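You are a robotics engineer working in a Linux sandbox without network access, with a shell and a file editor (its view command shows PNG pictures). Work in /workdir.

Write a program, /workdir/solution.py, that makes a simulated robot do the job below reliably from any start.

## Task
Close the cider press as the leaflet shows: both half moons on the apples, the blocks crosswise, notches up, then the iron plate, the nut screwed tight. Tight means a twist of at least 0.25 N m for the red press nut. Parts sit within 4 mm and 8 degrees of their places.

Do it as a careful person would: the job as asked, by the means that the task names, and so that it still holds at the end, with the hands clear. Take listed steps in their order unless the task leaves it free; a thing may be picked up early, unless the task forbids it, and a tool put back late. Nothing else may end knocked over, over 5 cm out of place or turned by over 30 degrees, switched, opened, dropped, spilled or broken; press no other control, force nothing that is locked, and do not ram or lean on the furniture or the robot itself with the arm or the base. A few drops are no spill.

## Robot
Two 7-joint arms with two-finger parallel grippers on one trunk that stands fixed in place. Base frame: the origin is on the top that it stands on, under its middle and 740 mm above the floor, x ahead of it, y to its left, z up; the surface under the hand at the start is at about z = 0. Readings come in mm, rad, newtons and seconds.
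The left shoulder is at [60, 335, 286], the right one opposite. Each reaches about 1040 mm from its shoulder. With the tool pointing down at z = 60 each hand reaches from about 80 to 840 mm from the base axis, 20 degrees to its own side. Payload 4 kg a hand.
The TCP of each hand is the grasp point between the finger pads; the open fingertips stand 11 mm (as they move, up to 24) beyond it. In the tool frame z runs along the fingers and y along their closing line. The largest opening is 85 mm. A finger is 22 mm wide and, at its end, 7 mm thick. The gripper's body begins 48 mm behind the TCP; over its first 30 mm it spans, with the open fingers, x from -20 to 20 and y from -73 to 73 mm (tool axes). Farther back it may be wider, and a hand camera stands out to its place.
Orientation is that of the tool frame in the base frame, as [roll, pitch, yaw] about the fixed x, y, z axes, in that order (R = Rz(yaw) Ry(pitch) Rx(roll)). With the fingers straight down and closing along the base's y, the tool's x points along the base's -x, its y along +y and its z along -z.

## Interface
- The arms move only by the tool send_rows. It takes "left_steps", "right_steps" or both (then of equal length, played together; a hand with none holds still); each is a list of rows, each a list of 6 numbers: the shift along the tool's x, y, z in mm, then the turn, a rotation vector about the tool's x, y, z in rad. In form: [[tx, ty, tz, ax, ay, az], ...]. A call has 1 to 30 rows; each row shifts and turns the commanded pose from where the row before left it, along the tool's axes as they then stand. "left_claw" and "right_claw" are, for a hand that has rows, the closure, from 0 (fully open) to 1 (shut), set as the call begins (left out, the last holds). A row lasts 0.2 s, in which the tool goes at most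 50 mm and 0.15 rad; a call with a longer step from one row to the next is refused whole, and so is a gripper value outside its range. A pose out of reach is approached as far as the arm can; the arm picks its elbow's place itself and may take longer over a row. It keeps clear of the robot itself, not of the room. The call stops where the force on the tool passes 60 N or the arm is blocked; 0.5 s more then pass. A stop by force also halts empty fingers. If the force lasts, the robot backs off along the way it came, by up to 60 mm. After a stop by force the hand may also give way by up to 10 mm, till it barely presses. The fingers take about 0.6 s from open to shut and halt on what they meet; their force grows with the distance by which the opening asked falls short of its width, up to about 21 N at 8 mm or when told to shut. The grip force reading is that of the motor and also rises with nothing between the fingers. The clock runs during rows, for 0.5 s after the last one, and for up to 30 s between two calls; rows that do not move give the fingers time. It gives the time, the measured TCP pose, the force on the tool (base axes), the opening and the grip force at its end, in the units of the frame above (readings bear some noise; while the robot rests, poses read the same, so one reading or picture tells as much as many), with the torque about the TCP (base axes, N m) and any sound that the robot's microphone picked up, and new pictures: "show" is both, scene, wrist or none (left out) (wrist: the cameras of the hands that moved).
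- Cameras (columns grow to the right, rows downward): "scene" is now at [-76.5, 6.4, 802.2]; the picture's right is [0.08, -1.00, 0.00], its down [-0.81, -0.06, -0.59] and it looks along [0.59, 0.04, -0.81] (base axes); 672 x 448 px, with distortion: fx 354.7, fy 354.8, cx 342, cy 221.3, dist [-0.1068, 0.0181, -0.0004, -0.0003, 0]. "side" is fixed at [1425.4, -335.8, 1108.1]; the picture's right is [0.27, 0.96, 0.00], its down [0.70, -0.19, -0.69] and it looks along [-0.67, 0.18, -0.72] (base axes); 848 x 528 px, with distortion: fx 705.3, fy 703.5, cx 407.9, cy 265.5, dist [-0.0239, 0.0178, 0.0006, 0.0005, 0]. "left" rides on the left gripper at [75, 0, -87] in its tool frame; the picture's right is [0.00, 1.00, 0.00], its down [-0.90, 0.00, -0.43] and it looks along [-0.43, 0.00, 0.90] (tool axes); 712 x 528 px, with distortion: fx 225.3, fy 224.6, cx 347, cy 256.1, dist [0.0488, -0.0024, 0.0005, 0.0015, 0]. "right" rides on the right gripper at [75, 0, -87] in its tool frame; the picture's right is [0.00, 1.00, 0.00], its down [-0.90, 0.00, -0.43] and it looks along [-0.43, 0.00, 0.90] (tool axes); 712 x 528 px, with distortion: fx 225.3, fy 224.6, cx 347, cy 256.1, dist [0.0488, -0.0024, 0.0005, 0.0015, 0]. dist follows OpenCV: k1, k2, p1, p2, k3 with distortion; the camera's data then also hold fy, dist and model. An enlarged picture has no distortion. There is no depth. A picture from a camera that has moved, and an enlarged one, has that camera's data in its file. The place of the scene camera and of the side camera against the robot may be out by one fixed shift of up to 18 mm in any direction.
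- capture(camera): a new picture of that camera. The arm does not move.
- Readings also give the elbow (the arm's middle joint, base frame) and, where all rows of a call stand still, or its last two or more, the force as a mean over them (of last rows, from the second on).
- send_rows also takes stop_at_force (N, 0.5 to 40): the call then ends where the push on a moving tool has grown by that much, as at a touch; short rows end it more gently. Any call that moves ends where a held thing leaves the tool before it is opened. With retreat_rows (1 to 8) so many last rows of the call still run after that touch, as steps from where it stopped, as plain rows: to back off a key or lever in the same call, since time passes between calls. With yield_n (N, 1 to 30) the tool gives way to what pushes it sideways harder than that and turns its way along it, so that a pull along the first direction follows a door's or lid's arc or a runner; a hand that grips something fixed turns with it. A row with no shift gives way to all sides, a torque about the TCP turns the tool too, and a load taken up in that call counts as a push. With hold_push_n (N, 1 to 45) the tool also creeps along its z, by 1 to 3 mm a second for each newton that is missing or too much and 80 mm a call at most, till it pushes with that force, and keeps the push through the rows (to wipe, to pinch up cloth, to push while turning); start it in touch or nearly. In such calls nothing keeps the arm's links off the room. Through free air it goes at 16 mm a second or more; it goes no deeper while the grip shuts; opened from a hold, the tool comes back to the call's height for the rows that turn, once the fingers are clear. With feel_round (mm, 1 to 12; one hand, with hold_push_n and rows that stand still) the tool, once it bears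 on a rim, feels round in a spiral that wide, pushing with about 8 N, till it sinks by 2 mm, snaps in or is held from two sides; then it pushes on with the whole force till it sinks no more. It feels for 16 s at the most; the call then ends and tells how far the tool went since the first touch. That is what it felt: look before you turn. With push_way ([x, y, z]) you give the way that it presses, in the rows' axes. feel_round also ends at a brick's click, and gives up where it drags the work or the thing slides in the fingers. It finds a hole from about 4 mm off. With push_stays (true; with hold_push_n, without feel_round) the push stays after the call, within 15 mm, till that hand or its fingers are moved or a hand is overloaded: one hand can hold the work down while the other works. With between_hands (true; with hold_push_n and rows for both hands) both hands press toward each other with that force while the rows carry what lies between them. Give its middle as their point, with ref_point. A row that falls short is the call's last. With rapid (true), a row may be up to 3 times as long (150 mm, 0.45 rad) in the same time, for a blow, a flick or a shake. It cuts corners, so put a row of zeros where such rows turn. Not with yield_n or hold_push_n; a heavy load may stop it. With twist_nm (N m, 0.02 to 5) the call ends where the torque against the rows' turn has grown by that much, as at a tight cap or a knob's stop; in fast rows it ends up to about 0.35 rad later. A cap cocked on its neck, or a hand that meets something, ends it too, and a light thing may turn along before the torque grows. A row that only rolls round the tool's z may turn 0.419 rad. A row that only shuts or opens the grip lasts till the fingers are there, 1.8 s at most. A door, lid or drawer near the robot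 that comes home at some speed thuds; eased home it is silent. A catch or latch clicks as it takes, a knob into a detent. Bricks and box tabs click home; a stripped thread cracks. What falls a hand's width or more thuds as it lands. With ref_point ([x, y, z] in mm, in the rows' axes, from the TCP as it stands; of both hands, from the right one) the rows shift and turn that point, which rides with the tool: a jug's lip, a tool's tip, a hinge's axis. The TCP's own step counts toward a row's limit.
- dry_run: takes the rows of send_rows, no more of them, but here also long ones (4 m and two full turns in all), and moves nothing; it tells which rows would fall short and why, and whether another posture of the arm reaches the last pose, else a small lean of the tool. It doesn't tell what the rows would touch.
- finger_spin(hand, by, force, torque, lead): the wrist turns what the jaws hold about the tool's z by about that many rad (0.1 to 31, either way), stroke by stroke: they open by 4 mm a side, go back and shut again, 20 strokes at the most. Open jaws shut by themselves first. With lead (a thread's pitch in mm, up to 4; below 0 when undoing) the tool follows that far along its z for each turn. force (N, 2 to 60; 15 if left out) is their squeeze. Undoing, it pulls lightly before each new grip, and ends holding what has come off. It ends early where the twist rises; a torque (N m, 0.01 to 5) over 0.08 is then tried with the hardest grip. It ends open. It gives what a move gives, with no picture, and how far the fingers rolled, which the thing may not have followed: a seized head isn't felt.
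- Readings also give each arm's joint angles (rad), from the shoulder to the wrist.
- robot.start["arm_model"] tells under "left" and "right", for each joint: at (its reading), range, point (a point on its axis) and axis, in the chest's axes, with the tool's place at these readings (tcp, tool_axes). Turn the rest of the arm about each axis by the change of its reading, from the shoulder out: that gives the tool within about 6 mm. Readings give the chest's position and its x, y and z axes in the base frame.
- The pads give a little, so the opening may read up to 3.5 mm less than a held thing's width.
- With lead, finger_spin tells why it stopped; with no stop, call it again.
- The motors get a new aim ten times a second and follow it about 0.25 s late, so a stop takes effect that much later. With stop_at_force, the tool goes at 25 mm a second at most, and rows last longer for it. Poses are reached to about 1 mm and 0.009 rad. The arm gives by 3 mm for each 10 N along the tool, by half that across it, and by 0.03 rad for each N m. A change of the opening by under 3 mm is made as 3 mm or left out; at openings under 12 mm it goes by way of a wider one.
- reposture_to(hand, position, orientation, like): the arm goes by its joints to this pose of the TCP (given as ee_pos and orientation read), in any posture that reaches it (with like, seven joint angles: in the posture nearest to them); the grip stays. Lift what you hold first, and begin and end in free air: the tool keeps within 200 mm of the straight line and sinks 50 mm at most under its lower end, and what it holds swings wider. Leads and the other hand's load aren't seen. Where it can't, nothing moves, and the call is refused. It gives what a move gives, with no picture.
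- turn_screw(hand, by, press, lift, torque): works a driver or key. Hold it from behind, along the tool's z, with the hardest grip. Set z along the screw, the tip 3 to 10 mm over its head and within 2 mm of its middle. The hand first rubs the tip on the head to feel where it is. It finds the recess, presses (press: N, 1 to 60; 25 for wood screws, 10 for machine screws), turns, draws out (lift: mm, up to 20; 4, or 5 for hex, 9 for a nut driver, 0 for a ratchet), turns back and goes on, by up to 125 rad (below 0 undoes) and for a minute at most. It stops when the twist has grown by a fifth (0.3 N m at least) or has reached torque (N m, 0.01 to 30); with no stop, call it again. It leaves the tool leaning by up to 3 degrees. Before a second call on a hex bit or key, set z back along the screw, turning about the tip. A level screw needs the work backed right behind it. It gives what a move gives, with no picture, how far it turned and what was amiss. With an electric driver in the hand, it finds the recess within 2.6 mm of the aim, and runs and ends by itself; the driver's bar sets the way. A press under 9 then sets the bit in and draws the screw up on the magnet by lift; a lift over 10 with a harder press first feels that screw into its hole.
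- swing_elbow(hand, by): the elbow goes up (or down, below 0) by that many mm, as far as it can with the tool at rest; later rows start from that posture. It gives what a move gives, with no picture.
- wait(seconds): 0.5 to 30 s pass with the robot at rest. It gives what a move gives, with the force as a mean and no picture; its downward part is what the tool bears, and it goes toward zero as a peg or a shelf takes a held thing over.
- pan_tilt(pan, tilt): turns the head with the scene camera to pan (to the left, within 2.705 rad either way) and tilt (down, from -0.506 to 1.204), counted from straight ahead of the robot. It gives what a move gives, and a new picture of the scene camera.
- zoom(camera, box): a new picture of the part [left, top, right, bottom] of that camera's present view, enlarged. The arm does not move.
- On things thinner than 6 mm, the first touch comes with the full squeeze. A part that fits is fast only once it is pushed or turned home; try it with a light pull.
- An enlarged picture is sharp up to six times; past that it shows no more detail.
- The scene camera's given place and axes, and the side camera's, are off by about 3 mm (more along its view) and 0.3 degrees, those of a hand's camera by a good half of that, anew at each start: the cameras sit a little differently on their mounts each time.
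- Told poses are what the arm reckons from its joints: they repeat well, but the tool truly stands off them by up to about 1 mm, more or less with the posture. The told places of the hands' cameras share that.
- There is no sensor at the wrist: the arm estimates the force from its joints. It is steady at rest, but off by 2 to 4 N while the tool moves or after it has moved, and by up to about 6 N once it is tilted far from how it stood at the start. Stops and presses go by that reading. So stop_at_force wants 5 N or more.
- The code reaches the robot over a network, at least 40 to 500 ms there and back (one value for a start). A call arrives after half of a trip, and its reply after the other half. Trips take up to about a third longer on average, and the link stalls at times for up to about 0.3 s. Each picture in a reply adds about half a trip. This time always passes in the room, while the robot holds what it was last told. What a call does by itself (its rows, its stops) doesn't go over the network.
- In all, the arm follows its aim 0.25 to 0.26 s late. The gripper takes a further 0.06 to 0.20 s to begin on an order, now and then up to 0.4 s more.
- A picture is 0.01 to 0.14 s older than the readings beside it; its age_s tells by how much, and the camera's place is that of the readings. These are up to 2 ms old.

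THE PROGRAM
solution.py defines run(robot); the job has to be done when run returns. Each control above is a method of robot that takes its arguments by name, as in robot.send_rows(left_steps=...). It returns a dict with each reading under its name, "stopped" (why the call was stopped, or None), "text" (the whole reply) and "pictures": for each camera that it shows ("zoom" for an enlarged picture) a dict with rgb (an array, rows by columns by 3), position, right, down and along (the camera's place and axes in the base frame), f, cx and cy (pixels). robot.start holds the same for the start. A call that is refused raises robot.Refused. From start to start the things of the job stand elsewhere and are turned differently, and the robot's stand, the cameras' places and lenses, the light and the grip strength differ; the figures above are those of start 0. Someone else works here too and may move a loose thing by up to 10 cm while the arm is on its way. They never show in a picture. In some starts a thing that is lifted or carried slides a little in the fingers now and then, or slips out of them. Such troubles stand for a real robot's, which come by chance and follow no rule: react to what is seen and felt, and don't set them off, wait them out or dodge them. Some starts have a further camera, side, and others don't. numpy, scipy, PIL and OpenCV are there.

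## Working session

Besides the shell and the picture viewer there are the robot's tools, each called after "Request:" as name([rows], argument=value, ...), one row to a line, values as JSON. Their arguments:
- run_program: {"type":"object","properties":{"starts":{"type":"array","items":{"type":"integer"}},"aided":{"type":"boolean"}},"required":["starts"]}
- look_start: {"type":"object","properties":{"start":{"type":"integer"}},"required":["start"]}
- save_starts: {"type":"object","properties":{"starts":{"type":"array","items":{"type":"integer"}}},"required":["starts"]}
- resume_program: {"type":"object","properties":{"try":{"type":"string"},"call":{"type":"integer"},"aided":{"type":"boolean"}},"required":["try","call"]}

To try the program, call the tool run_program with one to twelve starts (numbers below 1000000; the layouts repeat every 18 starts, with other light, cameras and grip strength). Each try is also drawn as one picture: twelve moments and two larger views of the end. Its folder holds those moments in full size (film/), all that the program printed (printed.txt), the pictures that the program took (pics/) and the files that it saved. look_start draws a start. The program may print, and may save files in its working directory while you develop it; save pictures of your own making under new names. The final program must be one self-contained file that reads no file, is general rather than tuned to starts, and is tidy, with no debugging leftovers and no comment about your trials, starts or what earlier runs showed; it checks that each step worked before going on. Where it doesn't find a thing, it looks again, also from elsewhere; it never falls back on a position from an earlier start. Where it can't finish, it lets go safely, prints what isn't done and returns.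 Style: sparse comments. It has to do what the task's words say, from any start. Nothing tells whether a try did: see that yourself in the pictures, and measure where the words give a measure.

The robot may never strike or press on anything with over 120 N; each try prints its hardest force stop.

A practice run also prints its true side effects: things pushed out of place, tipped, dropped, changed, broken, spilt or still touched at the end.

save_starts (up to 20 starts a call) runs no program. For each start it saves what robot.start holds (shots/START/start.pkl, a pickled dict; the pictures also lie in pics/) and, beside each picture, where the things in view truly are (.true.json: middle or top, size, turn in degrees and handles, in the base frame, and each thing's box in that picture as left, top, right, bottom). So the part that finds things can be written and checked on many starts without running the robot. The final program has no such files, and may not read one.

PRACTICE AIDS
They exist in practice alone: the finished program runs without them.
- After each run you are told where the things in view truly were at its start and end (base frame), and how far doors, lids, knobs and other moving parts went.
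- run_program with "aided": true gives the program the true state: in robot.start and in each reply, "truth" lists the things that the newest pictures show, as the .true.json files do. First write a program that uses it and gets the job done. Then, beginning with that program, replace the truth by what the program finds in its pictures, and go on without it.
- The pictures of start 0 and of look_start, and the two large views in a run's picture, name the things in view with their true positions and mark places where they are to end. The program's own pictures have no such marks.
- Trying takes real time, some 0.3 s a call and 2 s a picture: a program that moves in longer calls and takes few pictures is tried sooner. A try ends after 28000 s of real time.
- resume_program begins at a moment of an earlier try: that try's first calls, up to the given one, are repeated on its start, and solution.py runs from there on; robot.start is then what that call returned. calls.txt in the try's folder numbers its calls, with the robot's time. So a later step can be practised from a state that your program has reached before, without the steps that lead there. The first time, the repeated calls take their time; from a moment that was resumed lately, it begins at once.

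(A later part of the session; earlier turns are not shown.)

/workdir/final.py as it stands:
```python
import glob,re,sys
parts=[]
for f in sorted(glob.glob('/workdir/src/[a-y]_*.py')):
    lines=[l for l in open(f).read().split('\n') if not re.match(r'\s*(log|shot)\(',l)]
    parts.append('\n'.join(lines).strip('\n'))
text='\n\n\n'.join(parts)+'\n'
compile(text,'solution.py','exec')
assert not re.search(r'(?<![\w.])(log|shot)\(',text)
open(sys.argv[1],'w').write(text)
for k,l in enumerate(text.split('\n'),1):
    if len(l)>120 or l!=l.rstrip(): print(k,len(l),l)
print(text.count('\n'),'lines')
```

```bash
cd /workdir && cp -r src tmp/src_026 && ./py final.py tmp/final_check.py && sed -n 1,420p tmp/final_check.py
```

```text
2036 lines
"""Close the cider press: half moons, three crossed layers of blocks, iron plate, nut.

Lengths are in mm, poses are 4x4 matrices in the robot's base frame.
"""
import contextlib
import functools
import itertools

import cv2
import numpy as np
from scipy.spatial import ConvexHull
from scipy.spatial.transform import Rotation

HANDS = ("left", "right")
UP = np.array([0.0, 0.0, 1.0])


class Trouble(Exception):
    """A step did not work out."""


# ---------------------------------------------------------------- poses

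def unit(v):
    v = np.asarray(v, float)
    return v / np.maximum(np.linalg.norm(v, axis=-1, keepdims=True), 1e-9)


def pose(rot=None, at=(0, 0, 0)):
    m = np.eye(4)
    if rot is not None:
        m[:3, :3] = rot
    m[:3, 3] = at
    return m


def shift(x=0.0, y=0.0, z=0.0):
    return pose(at=(x, y, z))


def turn(axis, degrees):
    return pose(Rotation.from_euler(axis, degrees, degrees=True).as_matrix())


def inv(m):
    return pose(m[:3, :3].T, -m[:3, :3].T @ m[:3, 3])


def apply(m, points):
    return np.asarray(points, float) @ m[:3, :3].T + m[:3, 3]


def rotvec(m):
    return Rotation.from_matrix(m[:3, :3]).as_rotvec()


def nudged(m, step):
    """m shifted by step[:3] and turned about its own origin by step[3:], in the outer axes."""
    return pose(Rotation.from_rotvec(step[3:]).as_matrix() @ m[:3, :3], m[:3, 3] + step[:3])


def apart(a, b):
    """Distance and angle in degrees between two poses."""
    return np.linalg.norm(a[:3, 3] - b[:3, 3]), np.degrees(np.linalg.norm(rotvec(inv(a) @ b)))


def heading(m, axis=0):
    return np.degrees(np.arctan2(m[1, axis], m[0, axis]))


def tilt(m):
    return np.degrees(np.arccos(np.clip(m[2, 2], -1, 1)))


def wrap(degrees, period=360.0):
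    return (degrees + period / 2) % period - period / 2


def tool_down(head, lean=0.0):
    """Fingers down, camera side facing `head`, the wrist leaning `lean` degrees that way."""
    return turn("z", head) @ turn("y", lean) @ turn("x", 180)


# ---------------------------------------------------------------- kinematics

class Chain:
    """A seven-joint arm with a shoulder, an elbow and a wrist."""

    def __init__(self, model, chest):
        self.low, self.high = np.array(model["range"]).T
        self.points = apply(chest, model["point"])
        self.axes = unit(model["axis"]) @ chest[:3, :3].T
        axes = Rotation.from_matrix(np.array(model["tool_axes"]).T).as_matrix()
        self.tool = chest @ pose(axes, model["tcp"])
        self.tool, self.points, self.axes = (v[0] for v in self.forward(-np.array([model["at"]])))
        self.sign = np.sign(self.axes[:, 1] + self.axes[:, 2])
        self.shoulder = self.points[1]
        self.upper, self.fore, self.hand = np.diff([*self.points[[1, 3, 5], 2], self.tool[2, 3]])

    def forward(self, q):
        """Tool poses, joint points and joint axes for rows of joint angles."""
        rot, at = np.tile(np.eye(3), (len(q), 1, 1)), np.zeros((len(q), 3))
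        points, axes = [], []
        for j, (point, axis) in enumerate(zip(self.points, self.axes)):
            points.append(rot @ point + at)
            axes.append(rot @ axis)
            rot = rot @ Rotation.from_rotvec(q[:, j, None] * axis).as_matrix()
            at = points[-1] - rot @ point
        out = np.tile(np.eye(4), (len(q), 1, 1))
        out[:, :3, :3], out[:, :3, 3] = rot, at
        return out @ self.tool, np.stack(points, 1), np.stack(axes, 1)

    def follow(self, q, goal, steps=4):
        """Joint angles near q that reach the goal pose, and whether they do."""
        for _ in range(steps + 1):
            tool, points, axes = self.forward(q)
            spin = Rotation.from_matrix(goal[:3, :3] @ tool[:, :3, :3].transpose(0, 2, 1))
            miss = np.hstack([(goal[:3, 3] - tool[:, :3, 3]) / 300, spin.as_rotvec()])
            there = np.abs(miss).max(1) < 1e-3
            if there.all():
                break
            jac = np.dstack([np.cross(axes, tool[:, None, :3, 3] - points) / 300, axes])
            normal = jac.transpose(0, 2, 1) @ jac + 1e-4 * np.eye(6)
            q = q + np.clip((jac @ np.linalg.solve(normal, miss[..., None]))[..., 0], -0.4, 0.4)
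        return q, there

    def slack(self, q):
        """How far the nearest joint is from its end."""
        return np.minimum(q - self.low, self.high - q).min(-1)

    def postures(self, goal, swings=np.radians(np.arange(-80, 81, 10))):
        """Postures with a raised elbow that put the tool at the goal."""
        line = goal[:3, 3] - self.hand * goal[:3, 2] - self.shoulder
        span = np.linalg.norm(line)
        if not 260 < span < self.upper + self.fore - 2:
            return np.zeros((0, 7))
        line = line / span
        along = (span ** 2 + self.upper ** 2 - self.fore ** 2) / (2 * span)
        top = unit(UP - line * line[2])
        out = np.cos(swings)[:, None] * top + np.sin(swings)[:, None] * np.cross(line, top)
        elbow = along * line + np.sqrt(self.upper ** 2 - along ** 2) * out
        hinge = np.cross(out, line)
        upper, fore = (np.dstack([np.cross(hinge, z), hinge, z])
                       for z in (unit(elbow), unit(span * line - elbow)))
        bend = np.arccos((upper[:, :, 2] * fore[:, :, 2]).sum(1))[:, None]
        wrist = fore.transpose(0, 2, 1) @ goal[:3, :3] @ self.tool[:3, :3].T
        q = np.vstack([np.hstack([a, bend, b]) for a in self.ball(upper) for b in self.ball(wrist)])
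        q, there = self.follow(wrap(q * self.sign, 2 * np.pi), goal)
        return q[there & (self.slack(q) > 0)]

    @staticmethod
    def ball(rot):
        """Both sets of z, y, z angles of the rotations."""
        angles = np.c_[np.arctan2(rot[:, 1, 2], rot[:, 0, 2]), np.arccos(np.clip(rot[:, 2, 2], -1, 1)),
                       np.arctan2(rot[:, 2, 1], -rot[:, 2, 0])]
        return angles, angles * (1, -1, 1) + (np.pi, 0, np.pi)


# ---------------------------------------------------------------- shapes

def box(x, y, z):
    return np.array(list(itertools.product(x, y, z)), float)


def ring(radius, z, x=0.0, count=24):
    a = np.linspace(0, 2 * np.pi, count, endpoint=False)
    return np.c_[x + radius * np.cos(a), radius * np.sin(a), np.full(count, float(z))]


def drum(radius, z0, z1, x=0.0, count=24):
    return np.vstack([ring(radius, z0, x, count), ring(radius, z1, x, count)])


def level(outline, z):
    return np.c_[outline, np.full(len(outline), float(z))]


class Shape:
    """A body made of convex solids, with the edges that a picture can show of it."""

    def __init__(self, spacing=2.5):
        self.spacing = spacing
        self.hulls, self.rods = [], []
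        self.points, self.tangents = np.zeros((0, 3)), np.zeros((0, 3))
        self.skin = np.zeros((0, 3))

    def middle(self):
        return (self.skin.min(0) + self.skin.max(0)) / 2

    def solid(self, corners, grain=7.0):
        hull = ConvexHull(corners)
        planes = np.unique(hull.equations.round(4), axis=0)
        self.hulls.append((planes, corners[hull.vertices]))
        if grain:
            skin = [corners[hull.vertices]]
            for a, b, c in corners[hull.simplices]:
                n = int(max(map(np.linalg.norm, (a - b, b - c, c - a))) / grain) + 1
                i, j = np.triu_indices(n + 1)
                skin.append((np.outer(i, a) + np.outer(j - i, b) + np.outer(n - j, c)) / n)
            skin = np.vstack(skin)
            first = np.unique((skin / grain).round(), axis=0, return_index=True)[1]
            self.skin = np.vstack([self.skin, corners[hull.vertices], skin[first]])

    def edge(self, line, closed=False):
        line = np.array([*line, line[0]] if closed else line, float)
        for a, b in zip(line, line[1:]):
            n = max(1, int(np.linalg.norm(b - a) / self.spacing))
            self.points = np.vstack([self.points, a + np.outer((np.arange(n) + 0.5) / n, b - a)])
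            self.tangents = np.vstack([self.tangents, np.tile(unit(b - a), (n, 1))])

    def circle(self, radius, z, x=0.0):
        rim = ring(radius, z, x, int(2 * np.pi * radius / self.spacing) + 4)
        self.points = np.vstack([self.points, rim])
        self.tangents = np.vstack([self.tangents, unit(np.cross(UP, rim - (x, 0, z)))])

    def prism(self, bottom, top, foot=True, upright=True):
        self.solid(np.vstack([bottom, top]))
        self.edge(top, closed=True)
        if foot:
            self.edge(bottom, closed=True)
        if upright:
            for pair in zip(bottom, top):
                self.edge(pair)

    def rod(self, a, b, radius):
        a, b = np.array(a, float), np.array(b, float)
        n = int(np.linalg.norm(b - a) / self.spacing)
        self.rods.append((a + np.outer((np.arange(n) + 0.5) / n, b - a), unit(b - a), radius))

    def edges(self, eye):
        """Edge points and their directions, with the outlines of round parts as seen from eye."""
        points, tangents = [self.points], [self.tangents]
        for axis, way, radius in self.rods:
            aside = radius * unit(np.cross(way, eye - axis))
            points += [axis + aside, axis - aside]
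            tangents.append(np.tile(way, (2 * len(axis), 1)))
        return np.vstack(points), np.vstack(tangents)

    def contains(self, points):
        return np.any([(points @ planes[:, :3].T + planes[:, 3]).max(1) < 0 for planes, _ in self.hulls], axis=0)

    def hides(self, points, eye, margin=-0.4):
        hidden = np.zeros(len(points), bool)
        for planes, _ in self.hulls:
            far = planes[:, :3] @ eye + planes[:, 3] - margin
            if far.max() < 8:
                continue
            near = points @ planes[:, :3].T + planes[:, 3] - margin
            cross = near / np.where(np.abs(near - far) < 1e-9, 1e-9, near - far)
            enter = np.where(near > 0, np.where(far > 0, 2, cross), 0).max(1)
            leave = np.where((near <= 0) & (far > 0), cross, 1).min(1)
            hidden |= enter < leave
        return hidden


def rectangle(x0, x1, y0, y1):
    return np.array([(x0, y0), (x1, y0), (x1, y1), (x0, y1)], float)


def block_shape():
    s = Shape()
    half = [(11.7, 12), (13.2, 8), (38.8, 8), (40.3, 12), (52, 12), (52, -12)]
    profile = [(-x, z) for x, z in half[::-1]] + half
    for y in (-12, 12):
        s.edge([(x, y, z) for x, z in profile], closed=True)
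    for x, z in profile:
        s.edge([(x, -12, z), (x, 12, z)])
    s.solid(box((-52, 52), (-12, 12), (-12, 8)))
    for x in ((-52, -40.3), (-11.7, 11.7), (40.3, 52)):
        s.solid(box(x, (-12, 12), (0, 12)))
    return s


def moon_shape():
    """Origin under the centre of the arc, the round side toward +y."""
    s = Shape()
    a = np.linspace(np.arcsin(4 / 68), np.pi - np.arcsin(4 / 68), 37)
    arc = 68.2 * np.c_[np.cos(a), np.sin(a)]
    notch = [(-11, 4), (-11, 7.2), (-7, 11), (7, 11), (11, 7.2), (11, 4)]
    for z in (0, 13):
        s.edge(level([*arc, *notch], z), closed=True)
    for x, y in (arc[0], arc[-1], notch[0], notch[-1]):
        s.edge([(x, y, 0), (x, y, 13)])
    wing = np.array([*arc[arc[:, 0] > 11], (11, 4)])
    for outline in (wing, wing * (-1, 1), np.array([*arc[arc[:, 1] > 11], (-66, 11), (66, 11)])):
        s.solid(np.vstack([level(outline, 0), level(outline, 13)]))
    knob = rectangle(-12.1, 12.1, 20.8, 54.6)
    s.prism(level(knob, 12.9), level(knob, 31))
    for side in (-1, 1):
        s.prism(level(rectangle(38.7, 46, 8, 40.3) * (side, 1), 12.9),
                level(rectangle(40.7, 46, 8, 40.3) * (side, 1), 18), upright=False)
    return s


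def plate_shape():
    s = Shape()
    s.solid(drum(45, 0, 8))
    s.solid(drum(18, 4, 26))
    for radius, z in ((45, 0), (45, 8), (18, 8), (18, 26), (9, 26)):
        s.circle(radius, z)
    s.rod((0, 0, 8), (0, 0, 26), 18)
    return s


def nut_shape():
    s = Shape(2.0)
    s.solid(drum(18, 0, 24))
    for radius, z in ((18, 0), (18, 24), (8.5, 24)):
        s.circle(radius, z)
    s.rod((0, 0, 0), (0, 0, 24), 18)
    for side in (-1, 1):
        s.solid(apply(shift(z=15) @ turn("y", 90 * side), drum(4.3, 10, 45, count=8)))
        s.rod((19 * side, 0, 15), (41 * side, 0, 15), 4.3)
        s.solid(np.vstack([drum(7.8, 11.5, 18.5, 49 * side, 12), drum(3.6, 7, 23, 49 * side, 12)]))
        for radius, z in ((7.8, 11.5), (7.8, 18.5), (3.6, 23)):
            s.circle(radius, z, 49 * side)
    return s


BOARD_TOP, PULP, RIM, THREAD, SPINDLE_TOP = 12.0, 123.0, 140.0, 236.5, 257.0
BOARD = rectangle(-345, 345, -215, 125)


def press_shape():
    """Origin on the table under the spindle, the spout toward -y, the guide ribs along x."""
    s = Shape(4.0)
    for k in range(20):
        stave = [apply(turn("z", 18 * k), level(rectangle(70, 80, -9, 9), z)) for z in (45, RIM)]
        s.prism(*stave, foot=False, upright=False)
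    for side in (-1, 1):
        s.solid(box((60 * side, 70 * side), (-3, 3), (PULP, RIM)))
    s.solid(drum(70, 45, PULP))
    s.solid(drum(104, 12, 52))
    s.solid(box((-8, 8), (-132, -90), (25, 48)))
    s.solid(np.vstack([drum(8, PULP, SPINDLE_TOP - 5, count=12), ring(5, SPINDLE_TOP, count=12)]))
    s.rod((0, 0, 150), (0, 0, SPINDLE_TOP - 6), 8)
    s.circle(5, SPINDLE_TOP)
    return s


def fingertip(gap):
    """How far the fingertips stand beyond the TCP."""
    return np.interp(gap, (0, 23, 36, 47, 65, 85), (23.4, 23.1, 22.0, 20.4, 16.8, 11))


@functools.lru_cache(None)
def hand_shape(gap):
    s = Shape()
    y, tip = gap / 2, fingertip(gap)
    knuckle, elbow = np.interp(gap, (0, 24, 47, 85), (60, 65, 67, 73)), tip - 100
    for side in (-1, 1):
        mirror = np.array([1, side, 1])
        s.solid(box((-11, 11), (y, y + 6.5), (tip - 38, tip)) * mirror, 4.0)
        s.solid(box((-7, 7), (y + 6, y + 13), (tip - 42, tip - 6.5)) * mirror, 5.0)
        s.solid(np.vstack([box((-17, 17), (y, y + 14), (tip - 38,)),
                           box((-20, 20), (5, 20), (-85,))]) * mirror)
        s.solid(np.vstack([box((-14, 14), (y + 10, y + 30), (tip - 44,)),
                           box((-14, 14), (knuckle - 25, knuckle), (elbow - 3, elbow + 12))]) * mirror)
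    s.solid(np.vstack([box((-16, 16), (-22, 22), (-49,)), box((-16, 16), (-42, 42), (-80, -102))]))
    s.solid(drum(39, -200, -100, count=16), 10.0)
    s.solid(box((-55, -30), (-18, 18), (-121, -83)))
    lens = [(64, -94), (87, -83), (98, -105), (76, -116)]
    for outline, half in ((lens, 14), ([(37, -127), (37, -116), (72, -102), (75, -112)], 8)):
        s.solid(np.array([(x, side * half, z) for x, z in outline for side in (-1, 1)], float))
    s.solid(box((30, 77), (-47, 47), (-169, -138)), 10.0)
    return s


SHAPES = {"moon": moon_shape(), "block": block_shape(), "plate": plate_shape(), "nut": nut_shape(),
          "press": press_shape()}


# ---------------------------------------------------------------- seeing

def camera_pose(picture):
    return pose(np.array([picture[k] for k in ("right", "down", "along")]).T, picture["position"])


def lens_matrix(picture):
    return np.array([[picture["f"], 0, picture["cx"]], [0, picture.get("fy", picture["f"]), picture["cy"]], UP])


class View:
    """A picture without distortion, with its camera's pose and what hides things in it."""

    def __init__(self, picture, camera=None, screens=()):
        self.camera = camera_pose(picture) if camera is None else camera
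        lens = lens_matrix(picture)
        self.focal, self.centre = np.diag(lens)[:2], lens[:2, 2]
        self.screens = list(screens)
        rgb = picture["rgb"]
        if "dist" in picture:
            rgb = cv2.undistort(rgb, lens, np.array(picture["dist"], float))
        self.rgb = rgb
        self.size = np.array(rgb.shape[1::-1])
        r, g, b = cv2.split(np.log(cv2.GaussianBlur(rgb.astype(np.float32), (0, 0), 0.9) + 14))
        self.tone = cv2.merge([0.4 * r + 0.45 * g + 0.15 * b, 2.2 * (r - g), 0.9 * (g - b)])
        self.plain = np.percentile(self.tone[::4, ::4, 1:].sum(2), 40)

    @property
    def eye(self):
        return self.camera[:3, 3]

    def project(self, points):
        local = (points - self.eye) @ self.camera[:3, :3]
        return local[..., :2] / np.maximum(local[..., 2:], 1.0) * self.focal + self.centre

    def ground(self, pixels, z):
        """Where the rays through these pixels come down to the height z."""
        flat = (np.asarray(pixels, float) - self.centre) / self.focal
        rays = np.concatenate([flat, np.ones_like(flat[..., :1])], -1) @ self.camera[:3, :3].T
        return self.eye + rays * (z - self.eye[2]) / np.minimum(rays[..., 2:], -1e-3)

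    def oak(self, tone):
        """How far tones are browner than the board and the table, from 0 to 1."""
        return np.clip((tone[..., 1] + tone[..., 2] - self.plain - 0.12) / 0.16, 0, 1)

    def tones(self, points, others=()):
        """The tones at those of the points that show."""
```

```bash
cd /workdir && sed -n 421,860p tmp/final_check.py
```

```text
        columns, rows = self.project(points[self.sees(points, others)]).astype(int).T
        return self.tone[rows, columns]

    def scale(self, point):
        """Pixels for each mm at a point."""
        return self.focal[0] / max((point - self.eye) @ self.camera[:3, 2], 1.0)

    def sees(self, points, others=()):
        pixels = self.project(points)
        seen = ((pixels > 4) & (pixels < self.size - 5)).all(1)
        for shape, where in (*self.screens, *others):
            back = inv(where)
            seen[seen] = ~shape.hides(apply(back, points[seen]), apply(back, self.eye), 1.0)
        return seen

    def edges(self, shape, where, others=()):
        """The edge points of a shape that show, in its own frame, and their directions."""
        eye = apply(inv(where), self.eye)
        points, tangents = shape.edges(eye)
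        across = np.linalg.norm(np.cross(tangents, unit(points - eye)), axis=1) > 0.25
        shown = across & ~shape.hides(points, eye) & self.sees(apply(where, points), others)
        return points[shown], tangents[shown]

    def normals(self, points, tangents):
        pixels = self.project(points)
        along = unit(self.project(points + tangents) - pixels)
        return pixels, np.stack([-along[..., 1], along[..., 0]], -1)

    def steps(self, pixels, normals, reach):
        """Offsets across each edge, and how sharp a step in tone the picture has at them."""
        pitch = max(0.5, reach / 14)
        offsets = np.arange(-17, 18) * pitch
        along = normals[:, None, None, ::-1] * (1, -1) * np.linspace(-2, 2, 5)[:, None] * max(1, pitch)
        grid = pixels[:, None, None] + normals[:, None, None] * offsets[:, None, None] + along
        grid = grid.reshape(len(pixels), -1, 2).astype(np.float32)
        tone = cv2.remap(self.tone, grid, None, cv2.INTER_LINEAR, borderMode=cv2.BORDER_REPLICATE)
        tone = tone.reshape(len(pixels), len(offsets), 5, 3).mean(2)
        return offsets[2:-2], np.linalg.norm(tone[:, 4:] + tone[:, 3:-1] - tone[:, 1:-3] - tone[:, :-4], axis=2) / 2


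class Match:
    """The steps in tone that one picture has near the edges of a shape."""

    def __init__(self, view, shape, where, reach, others=()):
        self.view = view
        self.local, tangents = view.edges(shape, where, others)
        self.count = len(self.local)
        if not self.count:
            return
        points = apply(where, self.local)
        self.pixels, self.normals = view.normals(points, tangents @ where[:3, :3].T)
        self.scale = view.scale(points.mean(0))
        offsets, step = view.steps(self.pixels, self.normals, reach * self.scale)
        before, here, after = step[:, :-2], step[:, 1:-1], step[:, 2:]
        peak = (here > before) & (here >= after)
        top = 0.5 * (before - after) / np.minimum(before - 2 * here + after, -1e-6)
        self.offsets = (offsets[1:-1] + np.where(peak, top, 0) * (offsets[1] - offsets[0])) / self.scale
        self.strength = peak * here ** 2 / (here ** 2 + 0.06 ** 2 + 0.15 * step.max(1, keepdims=True) ** 2)

    def moved(self, where):
        """How far each edge point has gone across its edge at another pose, in mm."""
        return ((self.view.project(apply(where, self.local)) - self.pixels) * self.normals).sum(1) / self.scale

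    def misses(self, where, width):
        """For each edge point the way to the step that suits it best, and how much that counts."""
        miss = self.offsets - self.moved(where)[:, None]
        weight = self.strength / (1 + (miss / width) ** 2) ** 2
        best = np.arange(self.count), weight.argmax(1)
        return miss[best], weight[best]

    def slopes(self, where):
        base = self.moved(where)
        steps = np.diag([0.1, 0.1, 0.1, 0.002, 0.002, 0.002])
        return np.stack([(self.moved(nudged(where, s)) - base) / s.sum() for s in steps], 1)


class Fit:
    """A fitted pose. share: how much of the edges was found, in the direction with the least;
    evidence: the edge points found less those missed."""

    def __init__(self, where, matches=()):
        self.where, self.share, self.evidence = where, 0.0, -np.inf
        if matches:
            weights = np.concatenate([m.misses(where, max(0.8, 1.5 / m.scale))[1] for m in matches])
            normals = np.vstack([m.normals for m in matches])
            spread = np.linalg.solve(normals.T @ normals + np.eye(2), normals.T * weights @ normals)
            self.share, self.evidence = np.linalg.eigvals(spread).real.min(), (weights - 0.3).sum()


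def surest(fits):
    return max(fits, key=lambda f: f.evidence)


def fit(shape, start, views, play, reaches=(5, 3, 1.5, 1), others=(), axes=np.eye(3)):
    """Fit a shape's edges to pictures. play: how far the pose may be off, in mm and degrees
    along and about the axes."""
    basis = np.kron(np.eye(2), axes) * np.r_[play[:3], np.radians(play[3:])]
    where, gone = start, np.zeros(6)
    for reach in reaches:
        matches = [m for m in (Match(v, shape, where, reach, others) for v in views) if m.count]
        if sum(m.count for m in matches) < 25:
            return Fit(where)
        slopes = np.vstack([m.slopes(where) for m in matches]) @ basis
        for width in np.array([0.9, 0.6, 0.45, 0.35, 0.3]) * reach:
            miss, weight = map(np.concatenate, zip(*(m.misses(where, width) for m in matches)))
            trust = slopes.T * weight / (20 * width ** 2)
            step = np.linalg.solve(trust @ slopes + np.eye(6), trust @ miss - gone)
            where, gone = nudged(where, basis @ step), gone + step
    return Fit(where, matches)


# ---------------------------------------------------------------- moving

def wedge_shape():
    """The room behind the board that is left to the leaflet."""
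    s = Shape()
    s.solid(np.vstack([box((-620, 60), (130, 520), (0,)), box((-620, 60), (260, 520), (275,))]), 0)
    return s


def board_shape():
    s = Shape()
    s.solid(np.vstack([level(BOARD, -20), level(BOARD, BOARD_TOP)]), 0)
    return s


def unknown_shape():
    """The room that the things of the job may take up before they have been found."""
    s = Shape()
    s.solid(box((150, 1200), (-900, 900), (0, 275)), 0)
    return s


SHAPES.update(leaflet=wedge_shape(), board=board_shape(), unknown=unknown_shape())


def hand(gap):
    return hand_shape(int(round(gap)))


class Room:
    """The solids that a move has to keep clear of."""

    FAR = 30.0

    def __init__(self, bodies):
        self.solids = []
        for shape, where in bodies:
            for planes, corners in shape.hulls:
                normals, corners = planes[:, :3] @ where[:3, :3].T, apply(where, corners)
                self.solids.append((normals.T, planes[:, 3] - normals @ where[:3, 3],
                                    corners.min(0), corners.max(0)))

    def clearance(self, points, radius=0.0):
        """The least distance of the points from the table and the solids, at most FAR."""
        least = min(self.FAR + radius, points[:, 2].min())
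        low, high = points.min(0), points.max(0)
        for normals, offsets, a, b in self.solids:
            pad = max(least, 0)
            if (low < b + pad).all() and (high > a - pad).all():
                near = points[points[:, 2] < b[2] + pad]
                near = near[((near > a - pad) & (near < b + pad)).all(1)]
                if len(near):
                    least = min(least, (near @ normals + offsets).max(1).min())
        return least - radius


def between(a, b, shift_step, turn_step):
    """Poses from a (left out) to b in steps no longer than these mm and rad."""
    step = np.r_[b[:3, 3] - a[:3, 3], rotvec(b @ inv(a))]
    n = int(max(np.linalg.norm(step[:3]) / shift_step, np.linalg.norm(step[3:]) / turn_step)) + 1
    return [nudged(a, step * k / n) for k in range(1, n + 1)]


def link_points(joints, tool):
    """Points along the arm from above the shoulder to the back of the hand."""
    line = [0.5 * (joints[1] + joints[3]), joints[3], joints[5], apply(tool, (0, 0, -215))]
    return np.vstack([np.linspace(a, b, n) for a, b, n in zip(line, line[1:], (5, 8, 4))])


class Arm:
    """One arm with its gripper and camera."""

    LINK, MARGIN = 50.0, 20.0
    CAMERA = np.array([75.0, 0.0, -88.0])

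    def __init__(self, name, robot, readings):
        self.name, self.robot, self.readings = name, robot, readings
        chest = pose(np.array(readings["chest axes"]).T, readings["chest position"])
        self.chain = Chain(readings["arm_model"][name], chest)
        self.side = np.sign(self.chain.shoulder[1])
        self.camera_offset = np.zeros(3)
        self.other = None
        self.grip = None
        self.parked = self.calibrated = False

    def call(self, control, **arguments):
        reply = getattr(self.robot, control)(**arguments)
        self.readings.update(reply)
        return reply

    def read(self, what):
        return np.array(self.readings[f"{self.name}_{what}"], float)

    @property
    def tool(self):
        return pose(Rotation.from_euler("xyz", self.read("orientation")).as_matrix(), self.read("ee_pos"))

    @property
    def gap(self):
        return float(self.read("finger_gap"))

    @property
    def joints(self):
        return self.read("joint angles")

    def holds(self, grip):
        return -4.5 < self.gap - grip.width < 2.5

    def outline(self):
        return link_points(self.chain.forward(self.joints[None])[1][0], self.tool)

    # -- planning

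    def posture(self, goal):
        """The most comfortable posture at a pose, and its strain; None if there is none."""
        q = self.chain.postures(goal)
        q = q[(np.abs(q[:, 2]) < 1.9) & (np.abs(q[:, 4]) < 2.2) & (q[:, 5] > 0.1)]
        if not len(q):
            return None, np.inf
        elbow = self.chain.forward(q)[1][:, 3, 2]
        slack = self.chain.slack(q * (1, 1, 1, 0, 1, 1, 1) + (0, 0, 0, 1, 0, 0, 0))
        bend = np.minimum(q[:, 3] - 0.2, self.chain.high[3] - q[:, 3])
        strain = ((elbow.max() - elbow) / 60 + 12 * np.maximum(0.35 - slack, 0)
                  + 6 * np.maximum(0.3 - bend, 0) + 0.1 * np.abs(q[:, 2]) + 2 * np.maximum(0.15 - q[:, 1], 0))
        strain[(slack < 0.1) | (bend < 0.05) | (elbow < 330)] = np.inf
        best = strain.argmin()
        return (q[best] if np.isfinite(strain[best]) else None), strain[best]

    def skin(self, gap=None):
        """Points on the hand and on what it holds, in the tool frame."""
        points = hand(self.gap if gap is None else gap).skin
        if self.grip is None:
            return points
        return np.vstack([points, apply(inv(self.grip.tool), SHAPES[self.grip.kind].skin)])

    def spans(self, goal):
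        wrist = goal[:3, 3] - self.chain.hand * goal[:3, 2]
        return 260 < np.linalg.norm(wrist - self.chain.shoulder) < self.chain.upper + self.chain.fore - 4

    def arm_clearance(self, q, room, parked=False):
        tools, joints, _ = self.chain.forward(q)
        links = np.vstack([link_points(j, t) for j, t in zip(joints, tools)])
        hands = np.vstack([apply(t, [(0, 0, -40), (30, 0, -110)]) for t in tools])
        other = np.vstack([self.other.outline(), apply(self.other.tool, [(0, 0, -40), (30, 0, -110)])])
        bases = [(*arm.chain.shoulder[:2], z) for arm in (self, self.other) for z in (50, 150, 250, 300)]
        mast = [(-60, 0, z) for z in range(50, 900, 80)]
        ours = np.vstack([links, hands])
        theirs = np.vstack([bases, mast] if parked else [bases, mast, other])
        body = np.linalg.norm(ours[:, None] - theirs, axis=2).min() - 135
        return min(room.clearance(links, self.LINK), body)

    def passage(self, start, end, room, margin, skin):
        """Tool poses along a straight joint move; None if it isn't clear."""
        q = np.linspace(start, end, int(np.abs(end - start).max() / 0.03) + 2)
        if self.arm_clearance(q[::-3], room) < min(10, self.arm_clearance(q[[0, -1]], room) - 3):
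            return None
        tools = self.chain.forward(q)[0]
        for stride in (8, 1):
            for k in range(0, len(tools), 6 * stride):
                points = np.vstack([apply(t, skin) for t in tools[k:k + 6 * stride:stride]])
                if room.clearance(points) < margin:
                    return None
        return list(tools)

    def climbs(self, tool, q, room, skin):
        """Ways from a pose up into free air, the shortest first: the tool poses and the last posture."""
        margin = min(10, room.clearance(apply(tool, skin)) - 3)
        inward = unit((self.chain.shoulder - tool[:3, 3]) * (1, 1, 0))
        ways, poses = [], [tool]
        for k in range(18):
            if k in (0, 1, 3, 5, 8, 12, 17) and room.clearance(apply(poses[-1], skin)) > self.MARGIN:
                ways.append((list(poses), q))
            for step in (UP, UP + 0.5 * inward, 0.4 * UP + inward, UP - 0.5 * inward, -tool[:3, 2]):
                higher = shift(*20 * step) @ poses[-1]
                up, there = self.chain.follow(q[None], higher, 6)
                if there[0] and self.chain.slack(up)[0] > 0.04 and room.clearance(apply(higher, skin)) > margin:
                    q = up[0]
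                    poses.append(higher)
                    break
            else:
                break
        return ways

    def route(self, goal, room, gap=None):
        """Tool poses that lead to the goal clear of everything; None if no way is found."""
        end, _ = self.posture(goal)
        if end is None:
            return None
        skin = self.skin() if gap is None else np.vstack([self.skin(), self.skin(gap)])
        ways = itertools.product(self.climbs(self.tool, self.joints, room, skin), self.climbs(goal, end, room, skin))
        for (up, a), (down, b) in sorted(ways, key=lambda way: len(way[0][0]) + len(way[1][0])):
            across = self.passage(a, b, room, self.MARGIN, skin)
            if across is not None:
                return up + across + down[::-1]
        return None

    # -- acting

    def play(self, poses, gap=None, **options):
        """One row for each pose. Returns why the rows were stopped, if they were."""
        if gap is not None:
            options[self.name + "_claw"] = float(np.interp(gap, (0, 23.2, 33.6, 47.2, 85.2), (1, 0.73, 0.607, 0.45, 0)))
        for k in range(0, len(poses), 30):
            chunk = [self.tool, *poses[k:k + 30]]
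            rows = [[*map(float, step[:3, 3]), *map(float, rotvec(step))]
                    for step in (inv(a) @ b for a, b in zip(chunk, chunk[1:]))]
            stopped = self.call("send_rows", **{self.name + "_steps": rows}, **options)["stopped"]
            if stopped:
                return stopped
            if k + 30 < len(poses):
                poses = [*poses[:k + 30], *between(self.tool, poses[k + 30], 45, 0.14), *poses[k + 31:]]
        return None

    def straight(self, goal, step=15.0, **options):
        return self.play(between(self.tool, goal, step, 0.08) + [goal], **options)

    def settle(self, goal):
        """Go to a pose nearby and take out what the arm misses it by."""
        for _ in range(3):
            stopped = self.straight(goal)
            distance, angle = apart(self.tool, goal)
            if stopped or (distance < 0.5 and angle < 0.35):
                return stopped
        return None

    def rest(self):
        """Wait until the arm stands still."""
        for _ in range(6):
            before = self.tool
            self.call("wait", seconds=0.5)
            if apart(before, self.tool)[0] < 0.7:
                break

    def roll(self, degrees, **options):
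        """Turn the tool about its z."""
        rows = int(abs(degrees) / 8) + 1
        steps = [[0, 0, 0, 0, 0, float(np.radians(degrees) / rows)]] * rows + [[0] * 6] * 2
        return self.call("send_rows", **{self.name + "_steps": steps}, **options)["stopped"]

    def set_gap(self, gap):
        self.play([self.tool] * 3, gap)

    def travel(self, goal, room, gap=None):
        path = self.route(goal, room, gap)
        if path is None and self.posture(goal)[0] is not None:
            self.straight(shift(z=40) @ self.tool, stop_at_force=15)
            path = self.route(goal, room, gap)
        if path is None:
            raise Trouble(f"the {self.name} arm finds no clear way")
        pace, swing = (38, 0.13) if self.grip is None else (28, 0.11)
        poses = [self.tool]
        for now, ahead in zip(path, path[1:]):
            distance, angle = apart(poses[-1], ahead)
            if distance > pace or np.radians(angle) > swing:
                poses += between(poses[-1], now, 48, 0.145)
        poses += between(poses[-1], goal, pace / 2, swing / 2)
        stopped = self.play(poses[1:] + [goal], gap)
        if not stopped and max(apart(self.tool, goal)) > 3:
            self.rest()
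            if apart(self.tool, goal)[0] < 30:
                stopped = self.straight(goal)
        if stopped or max(apart(self.tool, goal)) > 8:
            raise Trouble(f"the {self.name} arm did not arrive: {stopped}")

    def unwind(self):
        """Bring a twisted arm back to its easy posture, high above everything."""
        q, _ = self.posture(self.tool)
        if q is not None and np.abs(q - self.joints)[:5].max() > 1.0:
            goal = shift(z=max(0, 420 - self.tool[2, 3])) @ self.tool
            q, _ = self.posture(goal)
            if q is not None and not self.straight(goal, 30):
                try:
                    self.call("reposture_to", hand=self.name, position=goal[:3, 3].tolist(), like=q.tolist(),
                              orientation=Rotation.from_matrix(goal[:3, :3]).as_euler("xyz").tolist())
                except self.robot.Refused as refusal:
                    print(f"The {self.name} arm keeps its posture: {refusal}")

    def picture(self, target=None, radius=None):
        """A view from the hand's camera, enlarged round the target if one is given."""
        self.rest()
        if target is None:
            picture = self.call("capture", camera=self.name)["pictures"][self.name]
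        else:
            picture = self.call("zoom", camera=self.name, box=self.frame(target, radius))["pictures"]["zoom"]
        tool = self.tool
        return View(picture, tool @ shift(*self.camera_offset) @ self.lens[1], [(hand(self.gap), tool)])

    def lens(self):
        """The data of the hand's camera, and its pose on the tool."""
        picture = self.call("capture", camera=self.name)["pictures"][self.name]
        return picture, inv(self.tool) @ camera_pose(picture)

    def frame(self, target, radius):
        """The box of the camera's picture that shows so much round the target points."""
        lens, mount = self.lens
        local = apply(inv(self.tool @ mount), np.atleast_2d(target))
        flat = unit(local)
        around = np.vstack([local + radius * unit(np.cross(flat, axis)) * side
                            for axis in np.eye(3)[:2] for side in (-1, 1)])
        around[:, 2] = np.maximum(around[:, 2], 0.4 * np.linalg.norm(around, axis=1))
        pixels = cv2.projectPoints(around, np.zeros(3), np.zeros(3), lens_matrix(lens),
                                   np.array(lens["dist"], float))[0][:, 0]
        size = np.array(lens["rgb"].shape[1::-1])
        low = np.clip(pixels.min(0), 0, size - 60)
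        return [int(v) for v in (*low, *np.clip(pixels.max(0), low + 60, size))]

    def viewpoint(self, target, distance, room, leans=(0, 12, 24, 36), heads=range(-150, 151, 30)):
        """A tool pose from which the camera looks down at the target."""
        away = np.degrees(np.arctan2(*(target - self.chain.shoulder)[1::-1]))
        options = []
        for lean, toward, head in itertools.product(leans, (180, 135, 225, 90, 270, 0), heads):
            if lean or toward == 180:
                rot = turn("z", away + toward) @ turn("y", lean) @ turn("z", -away - toward) @ tool_down(away + head)
                goal = shift(*target) @ rot @ shift(*(-self.CAMERA - distance * UP))
                options.append((lean / 10 + abs(toward - 180) / 150 + apart(goal, self.tool)[1] / 120, goal))
        best = (np.inf, None)
        for cost, goal in sorted(options, key=lambda o: o[0]):
            if cost > best[0]:
                break
            q, strain = self.posture(goal)
            if (cost + strain < best[0] and room.clearance(apply(goal, self.skin())) > 20
                    and self.arm_clearance(q[None], room, parked=True) > 15):
                best = (cost + strain, goal)
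        return best[1]


# ---------------------------------------------------------------- planning grips
```

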